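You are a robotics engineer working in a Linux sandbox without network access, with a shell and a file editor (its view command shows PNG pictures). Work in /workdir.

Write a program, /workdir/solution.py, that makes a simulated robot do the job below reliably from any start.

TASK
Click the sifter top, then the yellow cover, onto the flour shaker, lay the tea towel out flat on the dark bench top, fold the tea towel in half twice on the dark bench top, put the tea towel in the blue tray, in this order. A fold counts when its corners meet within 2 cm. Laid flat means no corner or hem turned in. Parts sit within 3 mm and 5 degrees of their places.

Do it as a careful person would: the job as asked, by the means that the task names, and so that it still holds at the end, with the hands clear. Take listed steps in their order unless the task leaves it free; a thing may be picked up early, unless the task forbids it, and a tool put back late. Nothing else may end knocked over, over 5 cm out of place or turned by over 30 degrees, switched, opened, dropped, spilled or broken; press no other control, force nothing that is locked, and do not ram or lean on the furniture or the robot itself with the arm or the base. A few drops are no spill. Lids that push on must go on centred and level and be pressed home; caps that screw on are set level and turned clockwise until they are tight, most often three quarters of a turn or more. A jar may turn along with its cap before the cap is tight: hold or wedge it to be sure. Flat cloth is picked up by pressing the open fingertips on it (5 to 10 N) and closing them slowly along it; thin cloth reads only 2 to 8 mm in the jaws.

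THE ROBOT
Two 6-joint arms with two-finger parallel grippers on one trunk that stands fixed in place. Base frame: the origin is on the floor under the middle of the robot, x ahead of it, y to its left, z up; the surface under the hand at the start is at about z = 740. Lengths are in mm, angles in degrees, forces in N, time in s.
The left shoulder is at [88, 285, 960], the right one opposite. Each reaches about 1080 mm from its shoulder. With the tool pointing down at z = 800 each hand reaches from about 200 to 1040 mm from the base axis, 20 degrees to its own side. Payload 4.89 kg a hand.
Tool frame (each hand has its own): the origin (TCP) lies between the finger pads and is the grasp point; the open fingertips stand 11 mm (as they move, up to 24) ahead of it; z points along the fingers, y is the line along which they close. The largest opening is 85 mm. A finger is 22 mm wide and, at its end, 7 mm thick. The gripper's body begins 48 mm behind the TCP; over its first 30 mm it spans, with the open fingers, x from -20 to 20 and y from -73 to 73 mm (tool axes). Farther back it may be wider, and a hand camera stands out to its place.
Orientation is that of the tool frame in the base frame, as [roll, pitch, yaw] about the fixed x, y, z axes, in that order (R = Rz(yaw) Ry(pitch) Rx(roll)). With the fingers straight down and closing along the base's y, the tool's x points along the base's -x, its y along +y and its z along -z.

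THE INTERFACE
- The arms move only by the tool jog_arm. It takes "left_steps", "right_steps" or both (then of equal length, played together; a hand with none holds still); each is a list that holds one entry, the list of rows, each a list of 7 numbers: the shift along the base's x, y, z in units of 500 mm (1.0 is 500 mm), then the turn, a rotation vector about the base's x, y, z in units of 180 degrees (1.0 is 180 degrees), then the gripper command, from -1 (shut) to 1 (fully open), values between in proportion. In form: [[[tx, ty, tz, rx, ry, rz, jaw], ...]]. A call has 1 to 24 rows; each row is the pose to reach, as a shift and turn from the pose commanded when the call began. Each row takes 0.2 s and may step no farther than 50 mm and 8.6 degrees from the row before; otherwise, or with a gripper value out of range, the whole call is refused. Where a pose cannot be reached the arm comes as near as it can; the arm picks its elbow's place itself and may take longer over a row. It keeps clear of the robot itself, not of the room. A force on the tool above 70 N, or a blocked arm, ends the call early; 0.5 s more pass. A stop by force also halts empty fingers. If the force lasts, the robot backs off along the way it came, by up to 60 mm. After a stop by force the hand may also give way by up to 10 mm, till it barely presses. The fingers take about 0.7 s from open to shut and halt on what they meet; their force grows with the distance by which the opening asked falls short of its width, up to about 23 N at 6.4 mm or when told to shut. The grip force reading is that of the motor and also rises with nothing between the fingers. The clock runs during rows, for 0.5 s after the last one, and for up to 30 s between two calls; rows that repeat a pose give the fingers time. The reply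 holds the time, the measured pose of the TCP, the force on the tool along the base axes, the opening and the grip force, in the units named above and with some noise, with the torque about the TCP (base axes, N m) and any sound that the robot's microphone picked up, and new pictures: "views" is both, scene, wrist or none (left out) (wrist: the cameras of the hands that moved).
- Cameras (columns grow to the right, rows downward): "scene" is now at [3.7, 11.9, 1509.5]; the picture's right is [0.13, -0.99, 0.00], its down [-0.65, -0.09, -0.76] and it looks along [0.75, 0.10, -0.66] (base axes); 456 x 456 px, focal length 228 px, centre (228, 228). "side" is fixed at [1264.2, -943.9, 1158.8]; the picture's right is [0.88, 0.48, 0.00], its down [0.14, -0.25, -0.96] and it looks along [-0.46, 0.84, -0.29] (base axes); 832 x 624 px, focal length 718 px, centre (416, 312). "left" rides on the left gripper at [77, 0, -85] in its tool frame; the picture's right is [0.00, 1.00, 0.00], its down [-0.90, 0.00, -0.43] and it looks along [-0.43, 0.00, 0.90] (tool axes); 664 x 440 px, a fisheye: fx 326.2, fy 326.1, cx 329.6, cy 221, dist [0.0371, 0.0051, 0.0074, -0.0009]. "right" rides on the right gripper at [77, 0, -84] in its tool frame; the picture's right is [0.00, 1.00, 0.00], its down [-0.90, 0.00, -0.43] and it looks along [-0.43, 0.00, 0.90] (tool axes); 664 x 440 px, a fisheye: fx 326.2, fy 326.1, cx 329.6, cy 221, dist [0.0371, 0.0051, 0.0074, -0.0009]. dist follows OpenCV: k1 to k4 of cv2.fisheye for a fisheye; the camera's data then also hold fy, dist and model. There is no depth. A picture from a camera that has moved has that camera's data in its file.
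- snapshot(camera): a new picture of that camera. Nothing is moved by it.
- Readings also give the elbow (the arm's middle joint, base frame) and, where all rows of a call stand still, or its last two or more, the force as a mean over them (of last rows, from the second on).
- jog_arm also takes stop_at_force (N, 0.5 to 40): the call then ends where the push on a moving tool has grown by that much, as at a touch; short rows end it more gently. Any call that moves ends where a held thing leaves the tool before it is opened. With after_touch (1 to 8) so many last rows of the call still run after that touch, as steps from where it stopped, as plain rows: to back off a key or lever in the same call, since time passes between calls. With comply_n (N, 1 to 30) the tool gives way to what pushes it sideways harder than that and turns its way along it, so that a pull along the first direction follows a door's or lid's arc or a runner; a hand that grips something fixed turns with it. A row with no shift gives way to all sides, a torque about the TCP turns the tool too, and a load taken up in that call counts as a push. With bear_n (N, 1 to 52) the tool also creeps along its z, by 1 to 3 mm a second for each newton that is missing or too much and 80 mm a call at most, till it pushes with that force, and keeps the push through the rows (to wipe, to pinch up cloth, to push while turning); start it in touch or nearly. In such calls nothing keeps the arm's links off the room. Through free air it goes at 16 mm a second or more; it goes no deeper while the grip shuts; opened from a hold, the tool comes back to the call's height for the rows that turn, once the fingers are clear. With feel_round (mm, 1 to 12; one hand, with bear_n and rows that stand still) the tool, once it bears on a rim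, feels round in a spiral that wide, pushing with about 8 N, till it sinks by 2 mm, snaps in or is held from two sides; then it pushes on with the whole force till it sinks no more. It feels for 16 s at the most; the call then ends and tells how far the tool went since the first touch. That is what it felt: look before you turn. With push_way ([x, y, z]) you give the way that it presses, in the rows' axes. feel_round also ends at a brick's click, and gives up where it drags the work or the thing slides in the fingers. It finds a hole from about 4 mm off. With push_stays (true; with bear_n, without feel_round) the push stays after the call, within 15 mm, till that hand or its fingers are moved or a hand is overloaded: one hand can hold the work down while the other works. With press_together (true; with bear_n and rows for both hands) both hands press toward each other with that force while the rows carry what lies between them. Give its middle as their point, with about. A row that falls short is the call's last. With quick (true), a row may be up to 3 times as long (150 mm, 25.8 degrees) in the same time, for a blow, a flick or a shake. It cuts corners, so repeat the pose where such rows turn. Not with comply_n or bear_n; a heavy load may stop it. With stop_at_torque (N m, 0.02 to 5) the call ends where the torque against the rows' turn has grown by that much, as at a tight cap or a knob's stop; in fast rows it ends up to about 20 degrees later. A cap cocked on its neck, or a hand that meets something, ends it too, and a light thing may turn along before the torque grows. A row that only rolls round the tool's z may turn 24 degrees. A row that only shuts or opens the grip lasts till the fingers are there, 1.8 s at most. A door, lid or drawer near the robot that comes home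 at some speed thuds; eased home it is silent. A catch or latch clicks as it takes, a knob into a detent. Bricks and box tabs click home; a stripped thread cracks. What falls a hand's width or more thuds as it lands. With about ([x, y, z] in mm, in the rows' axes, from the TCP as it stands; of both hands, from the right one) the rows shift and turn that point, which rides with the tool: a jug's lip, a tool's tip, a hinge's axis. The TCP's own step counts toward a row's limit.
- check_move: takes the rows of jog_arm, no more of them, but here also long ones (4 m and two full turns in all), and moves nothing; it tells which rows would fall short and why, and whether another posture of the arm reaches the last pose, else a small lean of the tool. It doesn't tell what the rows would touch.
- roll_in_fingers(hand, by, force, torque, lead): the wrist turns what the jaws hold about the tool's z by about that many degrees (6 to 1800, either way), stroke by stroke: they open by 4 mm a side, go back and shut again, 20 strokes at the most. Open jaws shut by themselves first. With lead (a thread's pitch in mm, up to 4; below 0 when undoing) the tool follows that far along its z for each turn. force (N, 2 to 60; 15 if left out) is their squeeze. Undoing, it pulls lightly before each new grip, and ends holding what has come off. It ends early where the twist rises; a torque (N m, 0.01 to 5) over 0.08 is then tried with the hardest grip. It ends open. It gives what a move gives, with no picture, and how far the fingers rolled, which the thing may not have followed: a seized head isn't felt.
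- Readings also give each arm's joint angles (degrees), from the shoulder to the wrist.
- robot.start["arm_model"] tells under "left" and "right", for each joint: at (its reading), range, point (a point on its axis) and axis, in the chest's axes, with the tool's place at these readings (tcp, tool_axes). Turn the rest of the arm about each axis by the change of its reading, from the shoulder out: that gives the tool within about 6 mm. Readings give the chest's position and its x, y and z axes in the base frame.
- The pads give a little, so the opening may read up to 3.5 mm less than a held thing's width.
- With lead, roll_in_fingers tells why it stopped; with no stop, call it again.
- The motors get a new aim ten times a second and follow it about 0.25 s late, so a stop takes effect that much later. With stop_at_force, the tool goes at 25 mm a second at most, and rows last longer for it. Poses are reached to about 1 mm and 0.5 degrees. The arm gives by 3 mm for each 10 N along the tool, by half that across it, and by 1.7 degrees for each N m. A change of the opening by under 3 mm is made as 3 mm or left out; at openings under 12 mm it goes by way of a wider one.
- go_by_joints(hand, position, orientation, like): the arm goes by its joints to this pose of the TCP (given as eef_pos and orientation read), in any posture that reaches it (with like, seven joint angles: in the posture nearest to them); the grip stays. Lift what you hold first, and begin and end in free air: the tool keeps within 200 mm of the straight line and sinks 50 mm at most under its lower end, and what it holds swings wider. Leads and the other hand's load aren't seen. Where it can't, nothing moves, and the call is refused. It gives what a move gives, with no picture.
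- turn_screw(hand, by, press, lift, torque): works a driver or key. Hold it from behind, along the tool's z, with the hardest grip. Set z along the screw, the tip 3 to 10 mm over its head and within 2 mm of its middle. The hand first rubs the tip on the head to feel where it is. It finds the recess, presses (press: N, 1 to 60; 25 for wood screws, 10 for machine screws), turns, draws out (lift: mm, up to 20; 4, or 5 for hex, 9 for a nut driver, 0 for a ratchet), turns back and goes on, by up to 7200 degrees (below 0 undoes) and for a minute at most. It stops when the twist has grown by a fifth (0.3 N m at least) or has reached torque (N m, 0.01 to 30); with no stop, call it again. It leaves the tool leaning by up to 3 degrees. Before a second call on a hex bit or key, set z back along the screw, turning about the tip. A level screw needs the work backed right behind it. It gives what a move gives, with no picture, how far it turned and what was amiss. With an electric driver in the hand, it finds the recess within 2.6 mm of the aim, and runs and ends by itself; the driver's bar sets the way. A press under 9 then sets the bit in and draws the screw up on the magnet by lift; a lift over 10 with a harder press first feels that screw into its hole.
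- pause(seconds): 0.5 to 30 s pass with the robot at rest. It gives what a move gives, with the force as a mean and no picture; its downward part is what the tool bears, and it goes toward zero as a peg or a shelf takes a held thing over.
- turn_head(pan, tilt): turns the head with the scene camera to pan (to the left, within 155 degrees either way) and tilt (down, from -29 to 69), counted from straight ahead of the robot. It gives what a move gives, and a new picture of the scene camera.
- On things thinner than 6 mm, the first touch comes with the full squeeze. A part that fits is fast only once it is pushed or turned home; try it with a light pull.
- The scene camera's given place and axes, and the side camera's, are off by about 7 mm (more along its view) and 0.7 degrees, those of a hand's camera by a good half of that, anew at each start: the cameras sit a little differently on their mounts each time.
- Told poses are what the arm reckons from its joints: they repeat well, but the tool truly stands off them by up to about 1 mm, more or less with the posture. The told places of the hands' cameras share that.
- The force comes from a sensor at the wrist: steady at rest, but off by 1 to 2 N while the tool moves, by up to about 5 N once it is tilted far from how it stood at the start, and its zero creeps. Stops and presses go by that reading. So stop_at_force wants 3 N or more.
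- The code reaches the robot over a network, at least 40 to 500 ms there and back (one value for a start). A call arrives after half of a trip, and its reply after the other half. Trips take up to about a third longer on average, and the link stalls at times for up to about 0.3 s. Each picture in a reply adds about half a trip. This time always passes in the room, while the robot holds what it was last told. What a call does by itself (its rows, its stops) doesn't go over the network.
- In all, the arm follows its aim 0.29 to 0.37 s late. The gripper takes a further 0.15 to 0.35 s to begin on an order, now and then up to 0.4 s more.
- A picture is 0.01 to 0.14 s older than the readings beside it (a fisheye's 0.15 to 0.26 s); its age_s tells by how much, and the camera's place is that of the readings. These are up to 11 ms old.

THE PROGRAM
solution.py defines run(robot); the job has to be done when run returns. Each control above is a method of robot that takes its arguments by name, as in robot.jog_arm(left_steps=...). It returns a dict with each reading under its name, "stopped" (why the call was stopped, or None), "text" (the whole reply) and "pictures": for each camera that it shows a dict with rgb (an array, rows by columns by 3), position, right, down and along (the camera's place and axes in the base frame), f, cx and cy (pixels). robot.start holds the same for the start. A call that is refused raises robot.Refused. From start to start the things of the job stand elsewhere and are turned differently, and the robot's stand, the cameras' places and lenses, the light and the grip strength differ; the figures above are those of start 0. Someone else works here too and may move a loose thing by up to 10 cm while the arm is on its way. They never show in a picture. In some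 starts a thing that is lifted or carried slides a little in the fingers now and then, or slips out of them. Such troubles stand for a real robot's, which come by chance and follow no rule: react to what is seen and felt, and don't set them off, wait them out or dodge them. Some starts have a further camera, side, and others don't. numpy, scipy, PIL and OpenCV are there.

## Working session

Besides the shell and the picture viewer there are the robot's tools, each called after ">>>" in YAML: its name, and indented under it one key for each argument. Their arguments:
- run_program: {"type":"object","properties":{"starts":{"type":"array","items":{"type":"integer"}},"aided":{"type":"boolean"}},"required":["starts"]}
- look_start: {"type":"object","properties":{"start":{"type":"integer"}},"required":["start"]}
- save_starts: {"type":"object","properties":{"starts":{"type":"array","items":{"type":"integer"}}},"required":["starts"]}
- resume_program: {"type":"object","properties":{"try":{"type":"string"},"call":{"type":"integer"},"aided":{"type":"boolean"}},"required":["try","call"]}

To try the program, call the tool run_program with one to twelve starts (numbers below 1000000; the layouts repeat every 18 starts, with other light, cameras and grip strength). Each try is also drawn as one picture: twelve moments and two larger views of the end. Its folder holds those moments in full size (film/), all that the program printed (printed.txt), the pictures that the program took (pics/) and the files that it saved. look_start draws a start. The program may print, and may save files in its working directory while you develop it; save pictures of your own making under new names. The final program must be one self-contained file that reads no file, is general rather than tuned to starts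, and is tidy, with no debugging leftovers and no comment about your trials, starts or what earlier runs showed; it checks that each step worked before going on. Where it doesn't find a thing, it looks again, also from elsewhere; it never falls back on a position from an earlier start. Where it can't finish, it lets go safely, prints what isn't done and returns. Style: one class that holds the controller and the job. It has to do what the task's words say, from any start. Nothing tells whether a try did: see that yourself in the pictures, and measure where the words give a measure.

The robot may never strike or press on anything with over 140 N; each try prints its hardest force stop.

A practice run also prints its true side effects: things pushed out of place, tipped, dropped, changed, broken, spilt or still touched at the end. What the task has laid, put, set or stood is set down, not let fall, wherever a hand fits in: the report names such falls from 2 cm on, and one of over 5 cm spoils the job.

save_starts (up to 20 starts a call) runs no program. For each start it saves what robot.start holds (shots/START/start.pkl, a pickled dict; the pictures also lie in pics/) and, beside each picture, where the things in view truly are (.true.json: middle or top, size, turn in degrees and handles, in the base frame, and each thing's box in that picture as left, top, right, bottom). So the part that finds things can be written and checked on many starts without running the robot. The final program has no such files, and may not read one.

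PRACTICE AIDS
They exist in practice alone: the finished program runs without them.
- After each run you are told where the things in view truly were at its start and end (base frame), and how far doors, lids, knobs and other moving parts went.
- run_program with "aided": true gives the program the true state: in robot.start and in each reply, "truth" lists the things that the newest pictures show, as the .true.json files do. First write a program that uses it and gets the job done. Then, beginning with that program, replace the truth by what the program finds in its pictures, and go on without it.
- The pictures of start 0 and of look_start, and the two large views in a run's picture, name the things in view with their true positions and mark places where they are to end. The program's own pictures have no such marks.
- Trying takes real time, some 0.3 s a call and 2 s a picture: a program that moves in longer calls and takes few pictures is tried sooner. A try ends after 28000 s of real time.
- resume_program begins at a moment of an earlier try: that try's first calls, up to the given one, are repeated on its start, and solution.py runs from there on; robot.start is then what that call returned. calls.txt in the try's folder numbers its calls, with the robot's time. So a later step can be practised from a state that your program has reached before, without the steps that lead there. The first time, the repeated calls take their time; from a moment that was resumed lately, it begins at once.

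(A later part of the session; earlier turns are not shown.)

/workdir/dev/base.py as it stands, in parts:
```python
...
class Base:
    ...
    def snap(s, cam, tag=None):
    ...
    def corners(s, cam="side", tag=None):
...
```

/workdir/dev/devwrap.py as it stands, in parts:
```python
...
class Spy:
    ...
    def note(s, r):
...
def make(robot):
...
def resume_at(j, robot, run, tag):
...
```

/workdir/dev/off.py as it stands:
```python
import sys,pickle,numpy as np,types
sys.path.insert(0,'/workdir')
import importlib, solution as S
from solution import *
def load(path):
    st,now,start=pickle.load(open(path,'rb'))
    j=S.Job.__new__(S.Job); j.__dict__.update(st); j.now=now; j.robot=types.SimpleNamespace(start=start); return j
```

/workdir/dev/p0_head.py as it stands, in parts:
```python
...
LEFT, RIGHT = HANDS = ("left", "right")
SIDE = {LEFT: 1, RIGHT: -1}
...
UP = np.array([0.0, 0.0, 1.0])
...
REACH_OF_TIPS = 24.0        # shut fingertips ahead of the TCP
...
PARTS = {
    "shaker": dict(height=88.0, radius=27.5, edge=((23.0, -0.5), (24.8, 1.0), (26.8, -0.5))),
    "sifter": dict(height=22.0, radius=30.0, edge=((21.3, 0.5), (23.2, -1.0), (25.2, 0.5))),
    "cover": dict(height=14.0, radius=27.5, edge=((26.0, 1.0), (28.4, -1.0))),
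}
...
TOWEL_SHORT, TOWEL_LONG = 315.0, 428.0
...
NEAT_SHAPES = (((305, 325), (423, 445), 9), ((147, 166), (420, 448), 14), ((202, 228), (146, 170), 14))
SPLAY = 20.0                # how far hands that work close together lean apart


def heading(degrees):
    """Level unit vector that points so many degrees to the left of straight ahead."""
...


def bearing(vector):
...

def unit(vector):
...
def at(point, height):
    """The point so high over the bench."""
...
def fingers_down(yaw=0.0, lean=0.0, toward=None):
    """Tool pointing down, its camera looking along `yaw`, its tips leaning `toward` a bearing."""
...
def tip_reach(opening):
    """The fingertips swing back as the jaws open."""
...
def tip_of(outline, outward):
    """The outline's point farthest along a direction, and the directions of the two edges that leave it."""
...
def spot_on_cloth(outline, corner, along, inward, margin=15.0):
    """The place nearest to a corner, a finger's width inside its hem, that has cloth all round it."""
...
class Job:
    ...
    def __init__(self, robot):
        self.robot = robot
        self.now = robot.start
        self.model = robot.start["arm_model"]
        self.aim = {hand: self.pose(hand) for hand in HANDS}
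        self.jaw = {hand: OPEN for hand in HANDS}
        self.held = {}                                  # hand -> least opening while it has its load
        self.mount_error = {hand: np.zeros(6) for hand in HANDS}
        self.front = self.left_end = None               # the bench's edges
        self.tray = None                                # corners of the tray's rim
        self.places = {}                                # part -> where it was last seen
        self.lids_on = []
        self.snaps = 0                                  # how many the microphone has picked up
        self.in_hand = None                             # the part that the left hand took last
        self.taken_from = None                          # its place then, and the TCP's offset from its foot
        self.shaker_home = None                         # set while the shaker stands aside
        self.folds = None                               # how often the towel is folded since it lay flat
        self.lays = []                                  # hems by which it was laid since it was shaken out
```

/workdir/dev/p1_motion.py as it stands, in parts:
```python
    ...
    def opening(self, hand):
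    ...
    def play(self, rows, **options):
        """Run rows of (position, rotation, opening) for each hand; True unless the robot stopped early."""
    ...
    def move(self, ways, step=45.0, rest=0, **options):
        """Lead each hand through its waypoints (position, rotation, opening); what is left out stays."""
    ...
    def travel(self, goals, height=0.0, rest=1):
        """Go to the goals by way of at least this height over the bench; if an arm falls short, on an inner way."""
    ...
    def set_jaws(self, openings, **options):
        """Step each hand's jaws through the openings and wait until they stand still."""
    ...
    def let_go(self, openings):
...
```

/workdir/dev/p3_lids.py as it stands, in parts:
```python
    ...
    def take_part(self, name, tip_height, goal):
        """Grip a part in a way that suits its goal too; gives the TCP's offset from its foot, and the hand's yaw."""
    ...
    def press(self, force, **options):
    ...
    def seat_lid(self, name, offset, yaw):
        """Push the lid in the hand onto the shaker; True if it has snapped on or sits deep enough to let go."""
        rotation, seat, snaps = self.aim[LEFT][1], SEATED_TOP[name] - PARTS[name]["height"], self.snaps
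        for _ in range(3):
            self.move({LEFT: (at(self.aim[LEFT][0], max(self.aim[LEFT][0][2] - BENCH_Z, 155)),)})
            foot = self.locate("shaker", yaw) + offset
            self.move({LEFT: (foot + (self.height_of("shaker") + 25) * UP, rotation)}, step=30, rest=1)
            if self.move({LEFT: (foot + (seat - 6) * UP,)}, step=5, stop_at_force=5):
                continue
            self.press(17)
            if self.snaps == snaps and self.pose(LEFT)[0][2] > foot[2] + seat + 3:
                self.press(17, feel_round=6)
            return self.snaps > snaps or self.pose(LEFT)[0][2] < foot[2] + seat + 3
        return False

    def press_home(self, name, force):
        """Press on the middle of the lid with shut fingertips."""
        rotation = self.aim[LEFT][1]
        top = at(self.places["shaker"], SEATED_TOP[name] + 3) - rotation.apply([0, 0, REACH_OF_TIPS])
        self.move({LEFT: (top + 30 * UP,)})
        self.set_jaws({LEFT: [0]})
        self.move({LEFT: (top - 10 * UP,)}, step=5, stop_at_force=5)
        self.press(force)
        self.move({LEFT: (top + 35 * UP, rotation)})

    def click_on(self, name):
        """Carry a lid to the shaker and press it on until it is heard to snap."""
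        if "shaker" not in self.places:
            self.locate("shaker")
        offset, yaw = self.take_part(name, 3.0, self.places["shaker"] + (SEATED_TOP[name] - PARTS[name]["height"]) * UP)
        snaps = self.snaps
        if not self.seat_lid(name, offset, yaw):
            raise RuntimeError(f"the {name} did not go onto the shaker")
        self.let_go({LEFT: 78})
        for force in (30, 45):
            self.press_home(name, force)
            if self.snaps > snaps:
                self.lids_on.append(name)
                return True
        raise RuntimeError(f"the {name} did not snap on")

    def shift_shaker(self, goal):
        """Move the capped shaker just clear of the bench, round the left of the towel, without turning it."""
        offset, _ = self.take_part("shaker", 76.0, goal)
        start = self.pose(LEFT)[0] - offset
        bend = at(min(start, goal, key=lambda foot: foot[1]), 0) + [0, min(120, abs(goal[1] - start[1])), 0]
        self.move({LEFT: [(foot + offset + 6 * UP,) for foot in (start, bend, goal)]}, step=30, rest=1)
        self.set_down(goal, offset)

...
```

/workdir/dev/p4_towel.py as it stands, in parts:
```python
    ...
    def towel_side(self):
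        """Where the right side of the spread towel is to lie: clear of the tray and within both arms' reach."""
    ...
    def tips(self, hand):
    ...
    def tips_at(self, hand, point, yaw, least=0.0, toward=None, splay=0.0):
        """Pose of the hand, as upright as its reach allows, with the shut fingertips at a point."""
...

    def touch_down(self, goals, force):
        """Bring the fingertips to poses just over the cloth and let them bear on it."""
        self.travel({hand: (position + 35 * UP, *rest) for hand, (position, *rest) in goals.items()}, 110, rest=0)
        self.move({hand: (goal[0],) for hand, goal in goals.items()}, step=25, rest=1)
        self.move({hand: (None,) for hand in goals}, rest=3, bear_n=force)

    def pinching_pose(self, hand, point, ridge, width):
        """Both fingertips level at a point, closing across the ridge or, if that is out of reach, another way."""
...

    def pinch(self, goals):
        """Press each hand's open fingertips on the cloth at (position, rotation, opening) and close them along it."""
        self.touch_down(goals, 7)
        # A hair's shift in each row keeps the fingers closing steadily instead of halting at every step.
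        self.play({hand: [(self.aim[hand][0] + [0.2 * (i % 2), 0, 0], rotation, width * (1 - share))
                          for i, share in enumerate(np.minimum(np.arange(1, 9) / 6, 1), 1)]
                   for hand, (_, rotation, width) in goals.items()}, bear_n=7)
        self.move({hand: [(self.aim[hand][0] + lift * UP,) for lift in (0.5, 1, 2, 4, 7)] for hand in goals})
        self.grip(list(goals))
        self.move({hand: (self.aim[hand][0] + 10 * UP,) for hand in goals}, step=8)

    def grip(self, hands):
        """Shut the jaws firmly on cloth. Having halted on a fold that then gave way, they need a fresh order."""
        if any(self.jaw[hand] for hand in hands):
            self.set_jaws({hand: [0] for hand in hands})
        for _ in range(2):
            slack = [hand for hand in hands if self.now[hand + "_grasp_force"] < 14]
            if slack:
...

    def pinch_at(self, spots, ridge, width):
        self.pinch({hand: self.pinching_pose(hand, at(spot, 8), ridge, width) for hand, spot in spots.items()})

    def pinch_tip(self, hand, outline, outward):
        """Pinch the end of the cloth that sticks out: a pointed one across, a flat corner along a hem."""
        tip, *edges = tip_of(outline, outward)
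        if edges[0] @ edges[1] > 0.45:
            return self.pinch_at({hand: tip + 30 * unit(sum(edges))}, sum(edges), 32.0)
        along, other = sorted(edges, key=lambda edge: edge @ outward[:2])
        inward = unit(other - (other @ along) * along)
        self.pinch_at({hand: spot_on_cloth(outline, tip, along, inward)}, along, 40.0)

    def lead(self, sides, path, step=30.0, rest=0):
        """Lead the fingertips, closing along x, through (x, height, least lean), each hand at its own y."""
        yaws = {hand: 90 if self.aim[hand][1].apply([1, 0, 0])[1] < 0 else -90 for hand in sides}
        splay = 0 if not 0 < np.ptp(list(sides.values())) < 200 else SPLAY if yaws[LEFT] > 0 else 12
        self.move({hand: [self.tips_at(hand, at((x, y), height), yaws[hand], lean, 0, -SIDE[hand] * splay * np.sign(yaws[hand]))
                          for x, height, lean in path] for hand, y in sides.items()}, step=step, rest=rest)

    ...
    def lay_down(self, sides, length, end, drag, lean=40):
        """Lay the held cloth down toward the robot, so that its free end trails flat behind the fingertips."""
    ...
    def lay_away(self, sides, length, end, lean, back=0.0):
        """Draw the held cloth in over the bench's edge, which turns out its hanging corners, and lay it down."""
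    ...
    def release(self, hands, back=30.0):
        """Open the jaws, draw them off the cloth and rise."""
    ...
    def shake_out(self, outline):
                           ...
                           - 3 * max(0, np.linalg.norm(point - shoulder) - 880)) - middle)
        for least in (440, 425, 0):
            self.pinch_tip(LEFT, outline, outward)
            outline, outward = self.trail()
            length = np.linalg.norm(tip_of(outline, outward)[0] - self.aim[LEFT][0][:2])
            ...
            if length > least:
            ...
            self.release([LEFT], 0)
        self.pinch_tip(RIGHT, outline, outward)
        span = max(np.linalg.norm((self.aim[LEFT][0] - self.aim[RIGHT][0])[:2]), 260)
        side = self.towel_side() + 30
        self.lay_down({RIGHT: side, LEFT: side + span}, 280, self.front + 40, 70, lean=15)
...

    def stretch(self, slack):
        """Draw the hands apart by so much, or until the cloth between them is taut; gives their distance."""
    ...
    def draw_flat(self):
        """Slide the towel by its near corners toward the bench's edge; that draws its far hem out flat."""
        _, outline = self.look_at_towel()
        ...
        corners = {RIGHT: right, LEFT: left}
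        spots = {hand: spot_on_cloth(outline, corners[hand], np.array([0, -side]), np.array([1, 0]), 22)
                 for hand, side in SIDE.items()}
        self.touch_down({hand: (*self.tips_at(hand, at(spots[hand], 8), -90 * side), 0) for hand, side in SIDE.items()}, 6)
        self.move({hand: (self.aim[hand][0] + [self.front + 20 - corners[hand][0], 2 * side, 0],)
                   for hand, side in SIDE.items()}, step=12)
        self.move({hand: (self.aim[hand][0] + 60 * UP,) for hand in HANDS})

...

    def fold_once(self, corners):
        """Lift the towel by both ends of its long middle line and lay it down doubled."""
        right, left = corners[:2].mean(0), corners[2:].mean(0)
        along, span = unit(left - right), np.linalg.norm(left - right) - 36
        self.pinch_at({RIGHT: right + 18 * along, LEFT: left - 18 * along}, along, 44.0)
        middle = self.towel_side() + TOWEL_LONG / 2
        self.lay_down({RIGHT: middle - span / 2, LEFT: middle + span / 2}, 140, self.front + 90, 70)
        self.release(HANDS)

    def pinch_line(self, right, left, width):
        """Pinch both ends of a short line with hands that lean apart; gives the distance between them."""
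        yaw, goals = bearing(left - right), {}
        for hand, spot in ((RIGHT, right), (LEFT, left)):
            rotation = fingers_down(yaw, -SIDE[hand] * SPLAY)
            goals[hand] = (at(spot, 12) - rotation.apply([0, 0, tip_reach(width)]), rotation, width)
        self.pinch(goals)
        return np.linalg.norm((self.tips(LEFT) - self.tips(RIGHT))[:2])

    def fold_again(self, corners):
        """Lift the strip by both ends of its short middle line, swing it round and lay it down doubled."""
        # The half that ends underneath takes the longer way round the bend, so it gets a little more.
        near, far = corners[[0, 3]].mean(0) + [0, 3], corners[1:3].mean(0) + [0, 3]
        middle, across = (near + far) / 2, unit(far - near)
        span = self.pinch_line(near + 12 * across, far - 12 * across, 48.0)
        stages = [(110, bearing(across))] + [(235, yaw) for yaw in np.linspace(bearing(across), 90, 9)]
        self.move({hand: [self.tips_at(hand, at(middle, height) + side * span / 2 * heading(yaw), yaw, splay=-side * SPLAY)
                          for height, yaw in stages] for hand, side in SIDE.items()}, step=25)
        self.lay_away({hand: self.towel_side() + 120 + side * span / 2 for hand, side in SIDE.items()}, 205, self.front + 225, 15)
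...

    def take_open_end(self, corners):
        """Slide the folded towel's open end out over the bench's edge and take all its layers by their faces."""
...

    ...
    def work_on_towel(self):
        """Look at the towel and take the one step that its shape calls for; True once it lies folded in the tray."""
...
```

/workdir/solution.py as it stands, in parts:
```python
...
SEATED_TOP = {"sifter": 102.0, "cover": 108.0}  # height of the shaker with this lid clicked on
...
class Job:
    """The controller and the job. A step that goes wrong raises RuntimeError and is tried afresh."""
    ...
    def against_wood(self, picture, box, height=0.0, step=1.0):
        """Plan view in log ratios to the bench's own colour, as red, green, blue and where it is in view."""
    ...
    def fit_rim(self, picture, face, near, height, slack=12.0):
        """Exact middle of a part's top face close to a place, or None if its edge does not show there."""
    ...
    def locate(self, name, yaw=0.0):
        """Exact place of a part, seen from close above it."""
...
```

View /workdir/tmp/a.png

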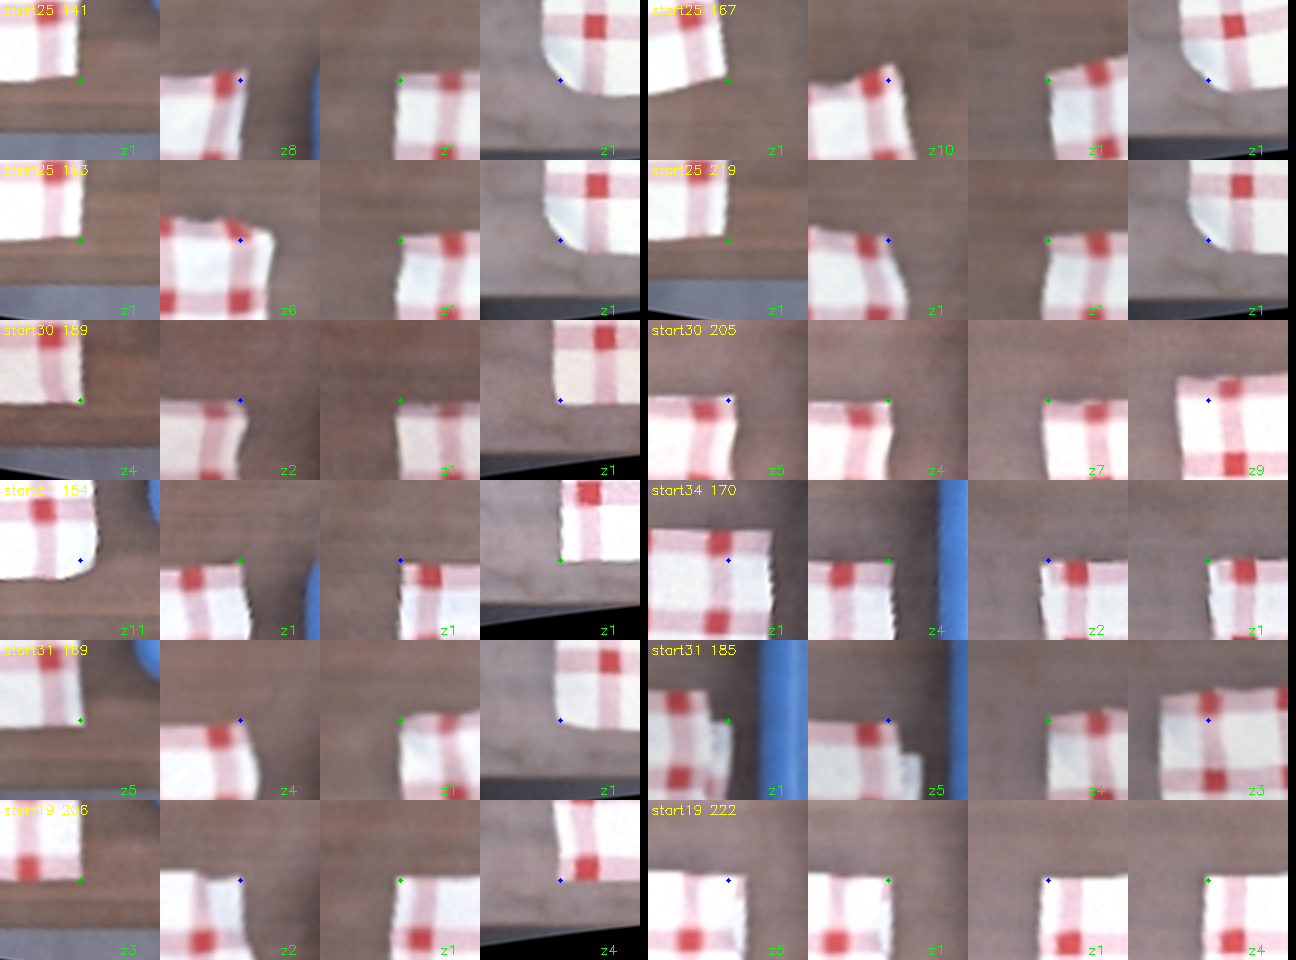

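```bash
cd /workdir/runs; sed -n 10,26p 038_start21/log.txt | cut -c1-230; python3 - <<'E'
import glob,pickle,re,collections
f=sorted(glob.glob('038_start21/*.pkl'))
for x in f[5:12]:
    t=pickle.load(open(x,'rb'))['truth']; print(x[12:], {k:(t[k].get('middle'),t[k].get('tilt')) for k in t if 'sift' in k or 'flour' in k})
print(t['sifter top'])
r=[]
for n in glob.glob('03[0-8]_*/notes.txt'):
    L=open(n).read().splitlines()
    for i,l in enumerate(L):
        if l.startswith('hem ') or l.startswith('CHECKPOINT flat'):
            for k in L[i+1:i+4]:
                m=re.match(r'pinch #\d+ t\d+ \[(\d+),(\d+)\] \[(\d+),(\d+)\]',k)
                if m: r+= [(l[:3],int(m.group(1))),(l[:3],int(m.group(3)))]; break
for k in ('hem','CHE'): print(k,sorted(collections.Counter(v for a,v in r if a==k).items()))
E
```

```text
10 snapshot {'camera': 'left'} locate>picture>picture
11 t=16.8 click_on>take_part>travel {} | l [867.3, 367.0, 836.5] F[0.2, 0.0, -0.3] w78.3 g0.1 
12 snapshot {'camera': 'left'} take_part>picture>picture
13 t=20.9 <lambda>>click_on>take_part {'stop_at_force': 8} | l [866.8, 368.2, 762.1] F[-0.6, 0.9, 0.1] w78.3 g0.2 
14 t=23.1 click_on>take_part>set_jaws {} | l [866.8, 368.3, 762.3] F[-0.6, 0.5, 0.2] w58.9 g35.5 
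15 t=24.4 <lambda>>click_on>seat_lid {} | l [866.7, 368.1, 894.8] F[-0.1, 0.4, -0.4] w58.9 g36.8 
16 t=26.7 seat_lid>locate>travel {} | l [688.5, 504.0, 912.5] F[-0.1, -0.4, -0.1] w58.9 g35.9 
17 snapshot {'camera': 'left'} locate>picture>picture
18 t=28.2 <lambda>>click_on>seat_lid {} | l [645.5, 507.9, 875.8] F[-0.5, -0.5, -0.7] w52.4 g1.8 
19 t=28.7 <lambda>>click_on>seat_lid {'stop_at_force': 5} | l [645.5, 507.6, 874.9] F[-0.8, -0.8, -0.3] w35.0 g2.1 ['stopped in row 1 (left hand): the held thing left the tool; the commanded pose is now the measured one']
20 t=30.9 let_part_go>let_go>set_jaws {} | l [645.5, 507.5, 874.9] F[-0.7, -0.9, -0.1] w77.9 g0.1 
21 t=31.8 persist>let_part_go {} | l [645.7, 508.0, 895.4] F[-0.2, 0.5, -0.2] w77.9 g0.0 
22 t=34.1 locate>search_parts>travel {} | l [740.0, 447.4, 1079.4] F[-0.8, -0.3, 0.9] w77.9 g0.0 
23 snapshot {'camera': 'left'} search_parts>picture>picture
24 t=36.4 locate>search_parts>travel {} | l [740.1, 267.3, 1080.4] F[0.0, 0.1, 0.2] w77.9 g0.1 
25 snapshot {'camera': 'left'} search_parts>picture>picture
26 t=39.7 take_part>locate>travel {} | l [682.3, 536.3, 895.5] F[-0.9, -0.5, 0.3] w77.9 g0.0 
010_l_locate.pkl {'flour shaker': (None, 0), 'sifter top': (None, 0)}
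012_l_take_part.pkl {'flour shaker': (None, 0), 'sifter top': (None, 0)}
017_l_locate.pkl {'flour shaker': (None, 0), 'sifter top': (None, 0)}
023_l_search_parts.pkl {'flour shaker': (None, 0), 'sifter top': (None, 0)}
025_l_search_parts.pkl {'flour shaker': (None, 0), 'sifter top': (None, 0)}
027_l_locate.pkl {'flour shaker': (None, 0), 'sifter top': (None, 0)}
029_l_search_parts.pkl {'flour shaker': (None, 0), 'sifter top': (None, 0)}
{'name': 'sifter top', 'centre': [642.0, 507.0, 832.0], 'size': [60.0, 60.0, 22.0], 'yaw': -97.0, 'tilt': 0, 'foot_top_z': [821.0, 843.0]}
hem [(16, 1), (19, 1), (23, 19), (24, 19), (25, 5), (27, 1), (28, 3), (29, 1), (35, 1), (37, 1), (51, 1), (68, 1), (72, 1), (97, 1), (109, 2), (121, 1), (125, 1)]
CHE [(23, 4), (24, 7), (25, 2), (27, 1)]
```

```bash
cd /workdir/dev; cat > ontop.py <<'E'
import pickle,glob,numpy as np,sys,collections
sys.path.insert(0,'/workdir')
import solution as S
res=collections.defaultdict(list)
for f in sorted(glob.glob('/workdir/runs/03[0-8]_*/*locate.pkl')):
    d=pickle.load(open(f,'rb')); t=d['truth']; st=d['state']
    sh=np.array(t['flour shaker']['centre'])
    if np.linalg.norm(d['pose'][0][:2]-sh[:2])>60: continue
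    on=[n for n,k in (('sifter','sifter top'),('cover','shaker cover')) if np.linalg.norm(np.array(t[k]['centre'])[:2]-sh[:2])<8 and t[k]['centre'][2]<850]
    j=S.Job.__new__(S.Job); j.__dict__.update(st)
    for face in ('sifter','cover'):
        if face=='sifter' and len(on)==2 or face=='cover' and not on: continue
        p=j.fit_rim(d['pic'],face,sh,S.SEATED_TOP[face],4.0)
        r,g,b,seen=j.against_wood(d['pic'],(sh[0]-14,sh[0]+14,sh[1]-14,sh[1]+14),S.SEATED_TOP[face])
        res[face,face in on].append((p is not None,np.median(g),np.median(g-b)))
for k,v in res.items():
    v=np.array(v); print(k,len(v),'fit',v[:,0].mean().round(2),'green',np.percentile(v[:,1],[0,10,50,90,100]).round(2),'g-b',np.percentile(v[:,2],[0,50,100]).round(2))
E
python3 ontop.py 2>&1 | tail
```

```text
('sifter', False) 12 fit 0.42 green [-0.2 -0.2  0.1  0.3  0.4] g-b [-0.2 -0.2 -0.2]
('sifter', True) 22 fit 0.95 green [0.5 0.6 0.6 0.7 0.7] g-b [-0.2 -0.1 -0.1]
('cover', False) 22 fit 0.95 green [0.5 0.6 0.6 0.7 0.7] g-b [-0.2 -0.1 -0.1]
('cover', True) 23 fit 1.0 green [0.7 0.8 0.9 0.9 0.9] g-b [0.5 0.8 0.9]
```

```bash
cd /workdir/dev; cp p4_towel.py p4_038.bak; cp p3_lids.py p3_038.bak; python3 - <<'E'
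def sub(path, pairs):
    s=open(path).read()
    for a,b in pairs:
        assert s.count(a)==1,(path,a[:60],s.count(a))
        s=s.replace(a,b)
    open(path,'w').write(s)
sub('p0_head.py',[
("SPLAY = 20.0                # how far hands that work close together lean apart\n",
 "ONE_LAYER = 2.65            # a ridge of a single layer reads less than this in the jaws\n"
 "SPLAY = {LEFT: 30.0, RIGHT: 6.0}                # how far the hands lean apart for the second fold\n")])
sub('p1_motion.py',[
("# how many the microphone has picked up","# heard since the last lid was done")])
sub('p3_lids.py',[
('''    def press_home(self, name, force):
        """Press on the middle of the lid with shut fingertips."""
        rotation = self.aim[LEFT][1]
        top = at(self.places["shaker"], SEATED_TOP[name] + 3) - rotation.apply([0, 0, REACH_OF_TIPS])
        self.move({LEFT: (top + 30 * UP,)})
        self.set_jaws({LEFT: [0]})
        self.move({LEFT: (top - 10 * UP,)}, step=5, stop_at_force=5)
        self.press(force)
        self.move({LEFT: (top + 35 * UP, rotation)})

    def click_on(self, name):
        """Carry a lid to the shaker and press it on until it is heard to snap."""
        if "shaker" not in self.places:
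            self.locate("shaker")
        offset, yaw = self.take_part(name, 3.0, self.places["shaker"] + (SEATED_TOP[name] - PARTS[name]["height"]) * UP)
        snaps = self.snaps
        if not self.seat_lid(name, offset, yaw):
            raise RuntimeError(f"the {name} did not go onto the shaker")
        self.let_go({LEFT: 78})
        for force in (30, 45):
            self.press_home(name, force)
            if self.snaps > snaps:
                self.lids_on.append(name)
                return True
        raise RuntimeError(f"the {name} did not snap on")
''','''    def press_home(self, name):
        """Press on the middle of the lid with shut fingertips; True once it has been heard to snap."""
        rotation = self.aim[LEFT][1]
        top = at(self.places["shaker"], SEATED_TOP[name] + 3) - rotation.apply([0, 0, REACH_OF_TIPS])
        self.move({LEFT: (top + 30 * UP,)})
        self.set_jaws({LEFT: [0]})
        for force in (30, 45):
            touched = not self.move({LEFT: (top - 10 * UP,)}, step=5, stop_at_force=5)
            if touched:
                self.press(force)
            self.move({LEFT: (top + 35 * UP, rotation)})
            if self.snaps or not touched:
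                break
        return touched and self.snaps > 0

    def click_on(self, name):
        """Carry a lid to the shaker and click it on. One that slipped out right above it may only need the press."""
        shaker = self.places["shaker"] if "shaker" in self.places else self.locate("shaker")
        slipped = self.in_hand == name and name not in self.places and np.linalg.norm((self.aim[LEFT][0] - shaker)[:2]) < 35
        if not (slipped and self.press_home(name)):
            self.snaps = 0
            offset, yaw = self.take_part(name, 3.0, shaker + (SEATED_TOP[name] - PARTS[name]["height"]) * UP)
            if not self.seat_lid(name, offset, yaw):
                raise RuntimeError(f"the {name} did not go onto the shaker")
            self.let_go({LEFT: 78})
            if not self.press_home(name):
                raise RuntimeError(f"the {name} did not snap on")
        self.lids_on.append(name)
        return True
'''),
('''        rotation, seat, snaps = self.aim[LEFT][1], SEATED_TOP[name] - PARTS[name]["height"], self.snaps
''','''        rotation, seat = self.aim[LEFT][1], SEATED_TOP[name] - PARTS[name]["height"]
'''),
("if self.snaps == snaps and self.pose","if not self.snaps and self.pose"),
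("return self.snaps > snaps or self.pose","return self.snaps > 0 or self.pose"),
])
sub('p1_motion.py',[("# heard since the last lid was done","# heard since the last lid was picked up")])
sub('p4_towel.py',[
('''    def pinch(self, goals):
        """Press each hand's open fingertips on the cloth at (position, rotation, opening) and close them along it."""
        self.touch_down(goals, 7)
        # A hair's shift in each row keeps the fingers closing steadily instead of halting at every step.
        self.play({hand: [(self.aim[hand][0] + [0.2 * (i % 2), 0, 0], rotation, width * (1 - share))
                          for i, share in enumerate(np.minimum(np.arange(1, 9) / 6, 1), 1)]
                   for hand, (_, rotation, width) in goals.items()}, bear_n=7)
        self.move({hand: [(self.aim[hand][0] + lift * UP,) for lift in (0.5, 1, 2, 4, 7)] for hand in goals})
        self.grip(list(goals))
        self.move({hand: (self.aim[hand][0] + 10 * UP,) for hand in goals}, step=8)
''','''    def slide_fingers(self, goals, shares, force):
        """Take the jaws through shares of their openings while the fingertips bear on the cloth."""
        # A hair's shift in each row keeps the fingers moving steadily instead of halting at every step.
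        self.play({hand: [(self.aim[hand][0] + [0.2 * (i % 2), 0, 0], rotation, width * share) for i, share in enumerate(shares, 1)]
                   for hand, (_, rotation, width) in goals.items()}, bear_n=force)

    def pinch(self, goals, forces=(7,), good=None):
        """Press each hand's open fingertips on the cloth at (position, rotation, opening) and close them along it.

        While the catch is not good, spread it out again and try the next force.
        """
        for force in forces:
            self.touch_down(goals, force)
            self.slide_fingers(goals, np.arange(5, -3, -1).clip(0) / 6, force)
            self.move({hand: [(self.aim[hand][0] + lift * UP,) for lift in (0.5, 1, 2, 4, 7)] for hand in goals})
            self.grip(list(goals))
            if force == forces[-1] or good():
                break
            self.note("again")
            self.move({hand: (self.aim[hand][0] - 7 * UP,) for hand in goals}, step=4)
            self.held = {hand: least for hand, least in self.held.items() if hand not in goals}
            self.slide_fingers(goals, np.arange(1, 7).clip(0, 4) / 3.2, force)
            self.move({hand: (self.aim[hand][0] + 30 * UP,) for hand in goals}, stop_at_force=30)
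        self.move({hand: (self.aim[hand][0] + 10 * UP,) for hand in goals}, step=8)
'''),
('''    def pinch_at(self, spots, ridge, width):
        self.pinch({hand: self.pinching_pose(hand, at(spot, 8), ridge, width) for hand, spot in spots.items()})

    def pinch_tip(self, hand, outline, outward):
        """Pinch the end of the cloth that sticks out: a pointed one across, a flat corner along a hem."""
        tip, *edges = tip_of(outline, outward)
        if edges[0] @ edges[1] > 0.45:
            return self.pinch_at({hand: tip + 30 * unit(sum(edges))}, sum(edges), 32.0)
        along, other = sorted(edges, key=lambda edge: edge @ outward[:2])
        inward = unit(other - (other @ along) * along)
        self.pinch_at({hand: spot_on_cloth(outline, tip, along, inward)}, along, 40.0)
''','''    def pinch_at(self, spots, ridge, width, *more):
        self.pinch({hand: self.pinching_pose(hand, at(spot, 8), ridge, width) for hand, spot in spots.items()}, *more)

    def pinch_tip(self, hand, outline, outward, forces):
        """Pinch the top layer of the end that sticks out: a pointed end across, a flat corner along a hem."""
        tip, *edges = tip_of(outline, outward)
        spot, ridge, width = tip + 30 * unit(sum(edges)), sum(edges), 32.0
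        if edges[0] @ edges[1] < 0.45:
            ridge, other = sorted(edges, key=lambda edge: edge @ outward[:2])
            spot, width = spot_on_cloth(outline, tip, ridge, unit(other - (other @ ridge) * ridge)), 40.0
        self.pinch_at({hand: spot}, ridge, width, forces, lambda: self.opening(hand) < ONE_LAYER + 0.4)
'''),
('''        splay = 0 if not 0 < np.ptp(list(sides.values())) < 200 else SPLAY if yaws[LEFT] > 0 else 12
        self.move({hand: [self.tips_at(hand, at((x, y), height), yaws[hand], lean, 0, -SIDE[hand] * splay * np.sign(yaws[hand]))
''','''        splays = {hand: 0 for hand in sides}
        if 0 < np.ptp(list(sides.values())) < 200:
            splays = {hand: -SIDE[hand] * np.sign(yaws[hand]) * (SPLAY[hand] if yaws[LEFT] > 0 else 12) for hand in sides}
        self.move({hand: [self.tips_at(hand, at((x, y), height), yaws[hand], lean, 0, splays[hand])
'''),
('''        for least in (440, 425, 0):
            self.pinch_tip(LEFT, outline, outward)
''','''        for least in (440, 365, 0):
            self.pinch_tip(LEFT, outline, outward, (6,) if least == 440 else (6, 4))
'''),
('''        self.pinch_tip(RIGHT, outline, outward)
        span = max(np.linalg.norm((self.aim[LEFT][0] - self.aim[RIGHT][0])[:2]), 260)
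''','''        self.pinch_tip(RIGHT, outline, outward, (6, 4))
        span = max(self.stretch(485 - np.linalg.norm((self.tips(LEFT) - self.tips(RIGHT))[:2])) - 8, 260)
'''),
('''        """Slide the towel by its near corners toward the bench's edge; that draws its far hem out flat."""''',
 '''        """Press the near corners flat and slide the towel by them toward the bench's edge; that draws its far hem out."""'''),
('''        spots = {hand: spot_on_cloth(outline, corners[hand], np.array([0, -side]), np.array([1, 0]), 22)
                 for hand, side in SIDE.items()}
        self.touch_down({hand: (*self.tips_at(hand, at(spots[hand], 8), -90 * side), 0) for hand, side in SIDE.items()}, 6)
        self.move({hand: (self.aim[hand][0] + [self.front + 20 - corners[hand][0], 2 * side, 0],)
                   for hand, side in SIDE.items()}, step=12)
''','''        spots = {hand: min(outline, key=lambda point: np.linalg.norm(point - corners[hand])) + [10, -12 * side]
                 for hand, side in SIDE.items()}
        self.touch_down({hand: (*self.tips_at(hand, at(spots[hand], 6), -90 * side), 0) for hand, side in SIDE.items()},
                        7, {hand: [0, -20 * side, 20] for hand, side in SIDE.items()})
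        self.move({hand: (self.aim[hand][0] + [self.front + 20 - corners[hand][0], 2 * side, 0],)
                   for hand, side in SIDE.items()}, step=12)
'''),
('''    def touch_down(self, goals, force):
        """Bring the fingertips to poses just over the cloth and let them bear on it."""
        self.travel({hand: (position + 35 * UP, *rest) for hand, (position, *rest) in goals.items()}, 110, rest=0)
''','''    def touch_down(self, goals, force, offsets=None):
        """Bring the fingertips to poses just over the cloth, from above or from offsets, and let them bear on it."""
        self.travel({hand: (position + (offsets[hand] if offsets else 35 * UP), *rest)
                     for hand, (position, *rest) in goals.items()}, 110, rest=0)
'''),
('''        self.lay_down({RIGHT: middle - span / 2, LEFT: middle + span / 2}, 140, self.front + 90, 70)
        self.release(HANDS)

    def pinch_line(self, right, left, width):
        """Pinch both ends of a short line with hands that lean apart; gives the distance between them."""
        yaw, goals = bearing(left - right), {}
        for hand, spot in ((RIGHT, right), (LEFT, left)):
            rotation = fingers_down(yaw, -SIDE[hand] * SPLAY)
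            goals[hand] = (at(spot, 12) - rotation.apply([0, 0, tip_reach(width)]), rotation, width)
        self.pinch(goals)
        return np.linalg.norm((self.tips(LEFT) - self.tips(RIGHT))[:2])

    def fold_again(self, corners):
        """Lift the strip by both ends of its short middle line, swing it round and lay it down doubled."""
        # The half that ends underneath takes the longer way round the bend, so it gets a little more.
        near, far = corners[[0, 3]].mean(0) + [0, 3], corners[1:3].mean(0) + [0, 3]
        middle, across = (near + far) / 2, unit(far - near)
        span = self.pinch_line(near + 12 * across, far - 12 * across, 48.0)
        stages = [(110, bearing(across))] + [(235, yaw) for yaw in np.linspace(bearing(across), 90, 9)]
        self.move({hand: [self.tips_at(hand, at(middle, height) + side * span / 2 * heading(yaw), yaw, splay=-side * SPLAY)
''','''        self.lay_away({RIGHT: middle - span / 2, LEFT: middle + span / 2}, 140, self.front + 165, 15)
        self.release(HANDS, -10)

    def fold_again(self, corners):
        """Lift both layers of the strip by the ends of its short middle line, swing it round and lay it down doubled."""
        near, far = corners[[0, 3]].mean(0), corners[1:3].mean(0)
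        middle, across, goals = (near + far) / 2, unit(far - near), {}
        for hand, spot in ((RIGHT, near + 15 * across), (LEFT, far - 15 * across)):
            rotation = fingers_down(bearing(across), -SIDE[hand] * SPLAY[hand])
            goals[hand] = (at(spot, 9 + SPLAY[hand] / 5) - rotation.apply([0, 0, tip_reach(FOLD_WIDTH)]), rotation, FOLD_WIDTH)
        self.pinch(goals, (10, 13, 16), lambda: self.opening(RIGHT) > ONE_LAYER)
        span = np.linalg.norm((self.tips(LEFT) - self.tips(RIGHT))[:2])
        stages = [(110, bearing(across))] + [(235, yaw) for yaw in np.linspace(bearing(across), 90, 9)]
        self.move({hand: [self.tips_at(hand, at(middle, height) + side * span / 2 * heading(yaw), yaw, splay=-side * SPLAY[hand])
'''),
])
s=open('p0_head.py').read().replace("ONE_LAYER = 2.65","FOLD_WIDTH = 40.0\nONE_LAYER = 2.65"); open('p0_head.py','w').write(s)
E
cat > r9.py <<'E'
def run(robot):
    j = make(robot); VERBOSE[0] = True
    try:
        resume_at(j, robot, "017_start0", "%03d" % FLAT)
        j.folds = None
        for _ in range(4):
            if j.work_on_towel(): break
            if j.folds is None: break
    except Exception:
        print(traceback.format_exc()[-400:], file=j.robot.notes, flush=True)
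E
grep CHECK ../runs/017_start0/notes.txt ../runs/017_start0/printed.txt; ls ../runs/017_start0/*.pkl | tail -12; sed -n 1,40p fake.py
```

```text
../runs/017_start0/notes.txt:CHECKPOINT lids call 62 t=100 real 227
../runs/017_start0/notes.txt:CHECKPOINT flat call 126 t=250 real 945
../runs/017_start0/notes.txt:CHECKPOINT f1 call 141 t=279 real 1080
../runs/017_start0/103_l_look_at_towel.pkl
../runs/017_start0/118_l_look_at_towel.pkl
../runs/017_start0/126_l_look_at_towel.pkl
../runs/017_start0/141_l_look_at_towel.pkl
../runs/017_start0/159_l_look_at_towel.pkl
../runs/017_start0/169_r_trail.pkl
../runs/017_start0/184_l_look_at_towel.pkl
../runs/017_start0/199_l_look_at_towel.pkl
../runs/017_start0/202_l_look_at_towel.pkl
../runs/017_start0/cp_f1.pkl
../runs/017_start0/cp_flat.pkl
../runs/017_start0/cp_lids.pkl
"""Kinematic dry run: checks reach and row limits of the towel routines."""
import sys; sys.path.insert(0,'/workdir/dev')
from off import *
class Fake:
    def __init__(s,j): s.j=j; s.start=j.robot.start; s.n=0
    def jog_arm(s,**kw):
        now=dict(s.j.now,stopped=None,text='')
        for h in HANDS:
            if h+'_steps' in kw:
                rows=np.array(kw[h+'_steps'][0]); p,r=s.j.aim[h]
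                d=np.diff(np.vstack([np.zeros(7),rows]),axis=0)
                assert np.linalg.norm(d[:,:3],axis=1).max()*500<50
                for row in rows[::2].tolist()+[rows[-1].tolist()]:
                    P=p+np.array(row[:3])*500; R=Rotation.from_rotvec(np.array(row[3:6])*np.pi)*r
                    if not s.j.reaches(h,P,R):
                        import traceback; print('  short',h,P.round(),[x.name for x in traceback.extract_stack()[1:-3]])
                now[h+'_eef_pos']=P; now[h+'_orientation']=R.as_euler('xyz',degrees=True); now[h+'_gripper_width']=max(2.5,(rows[-1,6]+1)*42.5); now[h+'_grasp_force']=30
        return now
def fake(path):
    j=load(path); j.robot=Fake(j); j.note=lambda *a:None; j.shot=lambda *a:None; return j
def rect(x0,x1,y0,y1):
    c=np.array([[x0,y0],[x1,y0],[x1,y1],[x0,y1]],float); return c,np.linspace(c,np.roll(c,-1,0),200).transpose(1,0,2).reshape(-1,2)
if __name__=='__main__':
  for run in ('013_start0','013_start2'):
    j=fake(f'/workdir/runs/{run}/cp_lids.pkl'); y=j.towel_side(); print(run,y)
    j.picture=lambda h:None; j.find_tray=lambda p:True
    j.move({RIGHT:j.right_rest()})
    c,o=rect(650,940,y,y+425); j.find_towel=lambda p,h=0: rect(577,840,y,y+425)[1]; j.lay_by_hem(o,c[0],c[3],np.array([1.,0]))
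    c,o=rect(597,915,y,y+425); j.find_towel=lambda p,h=0: rect(677,1000,y,y+425)[1]; j.look_at_towel(); j.lay_by_hem(o,c[1],c[2],np.array([-1.,0]))
    j.find_towel=lambda p,h=0: rect(600,915,y,y+400)[1]; j.turn_round(rect(597,915,y,y+425)[0])
    j.look_at_towel();j.fold_once(rect(597,915,y,y+425)[0]); j.look_at_towel(); j.fold_again(rect(640,800,y,y+425)[0]); j.look_at_towel(); ty=j.tray[:,1].mean(); j.find_towel=lambda p,h=0: rect(670,890,ty-80,ty+80)[1]; print(j.put_in_tray(rect(620,832,y+45,y+205)[0])); j.fetch_back(j.find_towel(0))
    j.find_towel=lambda p,h=0: rect(690,750,y+130,y+600)[1]; j.look_at_towel()
    j.shake_out(rect(780,900,y+100,y+300)[1]); j.look_at_towel()
    c=np.array([[615,y+10],[875,y+215],[615,y+540]],float); o=np.linspace(c,np.roll(c,-1,0),200).transpose(1,0,2).reshape(-1,2)
    j.lay_by_hem(o,c[1],c[2],unit(c[0]-c[1])); j.held={LEFT:0.6}; j.hands_off()Traceback (most recent call last):
  File "<stdin>", line 11, in <module>
  File "<stdin>", line 4, in sub
AssertionError: ('p1_motion.py', '# how many the microphone has picked up', 0)
```

```bash
ls -t /tmp/bash_jobs.$UID/ | head -3; d=/tmp/bash_jobs.$UID/$(ls -t /tmp/bash_jobs.$UID/ | sed -n 2p); ls -la $d
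```

```text
d44e4df00fc8
total 12
drwx------ 3 agent agent 4096 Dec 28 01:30 .
drwxrwxrwt 4 root  root  4096 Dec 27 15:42 ..
drwx------ 2 agent agent 4096 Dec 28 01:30 d44e4df00fc8
```

```bash
cd /workdir/dev; cat > ed.py <<'E'
def sub(path, pairs):
    s=open(path).read()
    for a,b in pairs:
        if s.count(a)!=1: print('FAILED',path,s.count(a),a[:90]); continue
        s=s.replace(a,b)
    open(path,'w').write(s)
def between(path, start, end, new):
    s=open(path).read()
    if s.count(start)!=1: print('FAILED',path,s.count(start),start); return
    i=s.index(start); k=s.index(end,i+1) if end else len(s)
    open(path,'w').write(s[:i]+new+s[k:])
E
cat > e1.py <<'E'
from ed import *
sub('p0_head.py',[("# how many the microphone has picked up","# heard since the last lid was picked up"),("ONE_LAYER = 2.65","FOLD_WIDTH = 40.0\nONE_LAYER = 2.65")])
between('p3_lids.py','    def press_home(','    def shift_shaker(','''    def press_home(self, name):
        """Press on the middle of the lid with shut fingertips; True once it has been heard to snap."""
        rotation = self.aim[LEFT][1]
        top = at(self.places["shaker"], SEATED_TOP[name] + 3) - rotation.apply([0, 0, REACH_OF_TIPS])
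        self.move({LEFT: (top + 30 * UP,)})
        self.set_jaws({LEFT: [0]})
        for force in (30, 45):
            touched = not self.move({LEFT: (top - 10 * UP,)}, step=5, stop_at_force=5)
            if touched:
                self.press(force)
            self.move({LEFT: (top + 35 * UP, rotation)})
            if self.snaps or not touched:
                break
        return touched and self.snaps > 0

    def click_on(self, name):
        """Carry a lid to the shaker and click it on. One that slipped out right above it may only need the press."""
        shaker = self.places["shaker"] if "shaker" in self.places else self.locate("shaker")
        slipped = self.in_hand == name and name not in self.places and np.linalg.norm((self.aim[LEFT][0] - shaker)[:2]) < 35
        if not (slipped and self.press_home(name)):
            self.snaps = 0
            offset, yaw = self.take_part(name, 3.0, shaker + (SEATED_TOP[name] - PARTS[name]["height"]) * UP)
            if not self.seat_lid(name, offset, yaw):
                raise RuntimeError(f"the {name} did not go onto the shaker")
            self.let_go({LEFT: 78})
            if not self.press_home(name):
                raise RuntimeError(f"the {name} did not snap on")
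        self.lids_on.append(name)
        return True

''')
sub('p3_lids.py',[
('''rotation, seat, snaps = self.aim[LEFT][1], SEATED_TOP[name] - PARTS[name]["height"], self.snaps''','''rotation, seat = self.aim[LEFT][1], SEATED_TOP[name] - PARTS[name]["height"]'''),
("if self.snaps == snaps and self.pose","if not self.snaps and self.pose"),
("return self.snaps > snaps or self.pose","return self.snaps > 0 or self.pose")])
P='p4_towel.py'
between(P,'    def pinch(self','    def grip(','''    def slide_fingers(self, goals, shares, force):
        """Take the jaws through shares of their openings while the fingertips bear on the cloth."""
        # A hair's shift in each row keeps the fingers moving steadily instead of halting at every step.
        self.play({hand: [(self.aim[hand][0] + [0.2 * (i % 2), 0, 0], rotation, width * share) for i, share in enumerate(shares, 1)]
                   for hand, (_, rotation, width) in goals.items()}, bear_n=force)

    def pinch(self, goals, forces=(7,), good=None):
        """Press each hand's open fingertips on the cloth at (position, rotation, opening) and close them along it.

        While the catch is not good, spread it out again and try the next force.
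        """
        self.touch_down(goals, forces[0])
        for force, after in zip(forces, (*forces[1:], None)):
            self.slide_fingers(goals, np.arange(5, -3, -1).clip(0) / 6, force)
            self.move({hand: [(self.aim[hand][0] + lift * UP,) for lift in (0.5, 1, 2, 4, 7)] for hand in goals})
            self.grip(list(goals))
            if after is None or good():
                break
            self.note("again")
            self.move({hand: (self.aim[hand][0] - 7 * UP,) for hand in goals}, step=4)
            self.held = {hand: least for hand, least in self.held.items() if hand not in goals}
            self.slide_fingers(goals, np.arange(1, 7).clip(0, 4) / 3.2, force)
            self.move({hand: (self.aim[hand][0] + 15 * UP,) for hand in goals}, stop_at_force=30)
            self.move(goals, rest=2, stop_at_force=30)
            self.move({hand: (None,) for hand in goals}, rest=3, bear_n=after)
        self.move({hand: (self.aim[hand][0] + 10 * UP,) for hand in goals}, step=8)

''')
between(P,'    def pinch_at(','    def lead(','''    def pinch_at(self, spots, ridge, width, *more):
        self.pinch({hand: self.pinching_pose(hand, at(spot, 8), ridge, width) for hand, spot in spots.items()}, *more)

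    def pinch_tip(self, hand, outline, outward, forces):
        """Pinch the top layer of the end that sticks out: a pointed end across, a flat corner along a hem."""
        tip, *edges = tip_of(outline, outward)
        spot, ridge, width = tip + 30 * unit(sum(edges)), sum(edges), 32.0
        if edges[0] @ edges[1] < 0.45:
            ridge, other = sorted(edges, key=lambda edge: edge @ outward[:2])
            spot, width = spot_on_cloth(outline, tip, ridge, unit(other - (other @ ridge) * ridge)), 40.0
        self.pinch_at({hand: spot}, ridge, width, forces, lambda: self.opening(hand) < ONE_LAYER + 0.4)

''')
between(P,'    def fold_once(','    def take_open_end(','''    def fold_once(self, corners):
        """Lift the towel by both ends of its long middle line and lay it down doubled."""
        right, left = corners[:2].mean(0), corners[2:].mean(0)
        along, span = unit(left - right), np.linalg.norm(left - right) - 36
        self.pinch_at({RIGHT: right + 18 * along, LEFT: left - 18 * along}, along, 44.0)
        middle = self.towel_side() + TOWEL_LONG / 2
        self.lay_away({RIGHT: middle - span / 2, LEFT: middle + span / 2}, 140, self.front + 165, 15)
        self.release(HANDS, -10)

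    def fold_again(self, corners):
        """Lift both layers of the strip by the ends of its short middle line, swing it round and lay it down doubled."""
        near, far = corners[[0, 3]].mean(0), corners[1:3].mean(0)
        middle, across, goals = (near + far) / 2, unit(far - near), {}
        for hand, spot in ((RIGHT, near + 15 * across), (LEFT, far - 15 * across)):
            rotation = fingers_down(bearing(across), -SIDE[hand] * SPLAY[hand])
            goals[hand] = (at(spot, 9 + SPLAY[hand] / 5) - rotation.apply([0, 0, tip_reach(FOLD_WIDTH)]), rotation, FOLD_WIDTH)
        self.pinch(goals, (10, 13, 16), lambda: self.opening(RIGHT) > ONE_LAYER)
        span = np.linalg.norm((self.tips(LEFT) - self.tips(RIGHT))[:2])
        stages = [(110, bearing(across))] + [(235, yaw) for yaw in np.linspace(bearing(across), 90, 9)]
        self.move({hand: [self.tips_at(hand, at(middle, height) + side * span / 2 * heading(yaw), yaw, splay=-side * SPLAY[hand])
                          for height, yaw in stages] for hand, side in SIDE.items()}, step=25)
        self.lay_away({hand: self.towel_side() + 120 + side * span / 2 for hand, side in SIDE.items()}, 205, self.front + 225, 15)
        self.release(HANDS, 0)

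''')
sub(P,[
('''        splay = 0 if not 0 < np.ptp(list(sides.values())) < 200 else SPLAY if yaws[LEFT] > 0 else 12
''','''        splays = {hand: 0 for hand in sides}
        if 0 < np.ptp(list(sides.values())) < 200:
            splays = {hand: -SIDE[hand] * np.sign(yaws[hand]) * (SPLAY[hand] if yaws[LEFT] > 0 else 12) for hand in sides}
'''),
("lean, 0, -SIDE[hand] * splay * np.sign(yaws[hand]))","lean, 0, splays[hand])"),
('''(440, 425, 0):
            self.pinch_tip(LEFT, outline, outward)
''','''(440, 365, 0):
            self.pinch_tip(LEFT, outline, outward, (6,) if least == 440 else (6, 4))
'''),
('''        self.pinch_tip(RIGHT, outline, outward)
        span = max(np.linalg.norm((self.aim[LEFT][0] - self.aim[RIGHT][0])[:2]), 260)
''','''        self.pinch_tip(RIGHT, outline, outward, (6, 4))
        span = max(self.stretch(485 - np.linalg.norm((self.tips(LEFT) - self.tips(RIGHT))[:2])) - 8, 260)
'''),
("Slide the towel by its near corners toward the bench's edge; that draws its far hem out flat.",
 "Press the near corners flat and slide the towel by them toward the bench's edge; that draws its far hem out."),
('''        spots = {hand: spot_on_cloth(outline, corners[hand], np.array([0, -side]), np.array([1, 0]), 22)
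                 for hand, side in SIDE.items()}
        self.touch_down({hand: (*self.tips_at(hand, at(spots[hand], 8), -90 * side), 0) for hand, side in SIDE.items()}, 6)
''','''        spots = {hand: min(outline, key=lambda point: np.linalg.norm(point - corners[hand])) + [10, -12 * side]
                 for hand, side in SIDE.items()}
        self.touch_down({hand: (*self.tips_at(hand, at(spots[hand], 6), -90 * side), 0) for hand, side in SIDE.items()},
                        7, {hand: [0, -20 * side, 20] for hand, side in SIDE.items()})
'''),
('''    def touch_down(self, goals, force):
        """Bring the fingertips to poses just over the cloth and let them bear on it."""
        self.travel({hand: (position + 35 * UP, *rest) for hand, (position, *rest) in goals.items()}, 110, rest=0)
''','''    def touch_down(self, goals, force, offsets=None):
        """Bring the fingertips to poses just over the cloth, from above or from offsets, and let them bear on it."""
        self.travel({hand: (position + (offsets[hand] if offsets else 35 * UP), *rest)
                     for hand, (position, *rest) in goals.items()}, 110, rest=0)
''')])
E
python3 e1.py; echo "FLAT = 126" >> r9.py; sed -i 's/j.fold_again(rect(640,800,y,y+425)\[0\])/j.fold_again(rect(603,760,y,y+425)[0])/' fake.py; ./mk.sh p0_head.py p1_motion.py p2_vision.py p3_lids.py p4_towel.py p5_job.py devwrap.py r9.py; python3 fake.py 2>&1 | tail -20
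```

```text
ok
013_start0 -70.0
True
013_start2 -0.08497923242452998
True
```

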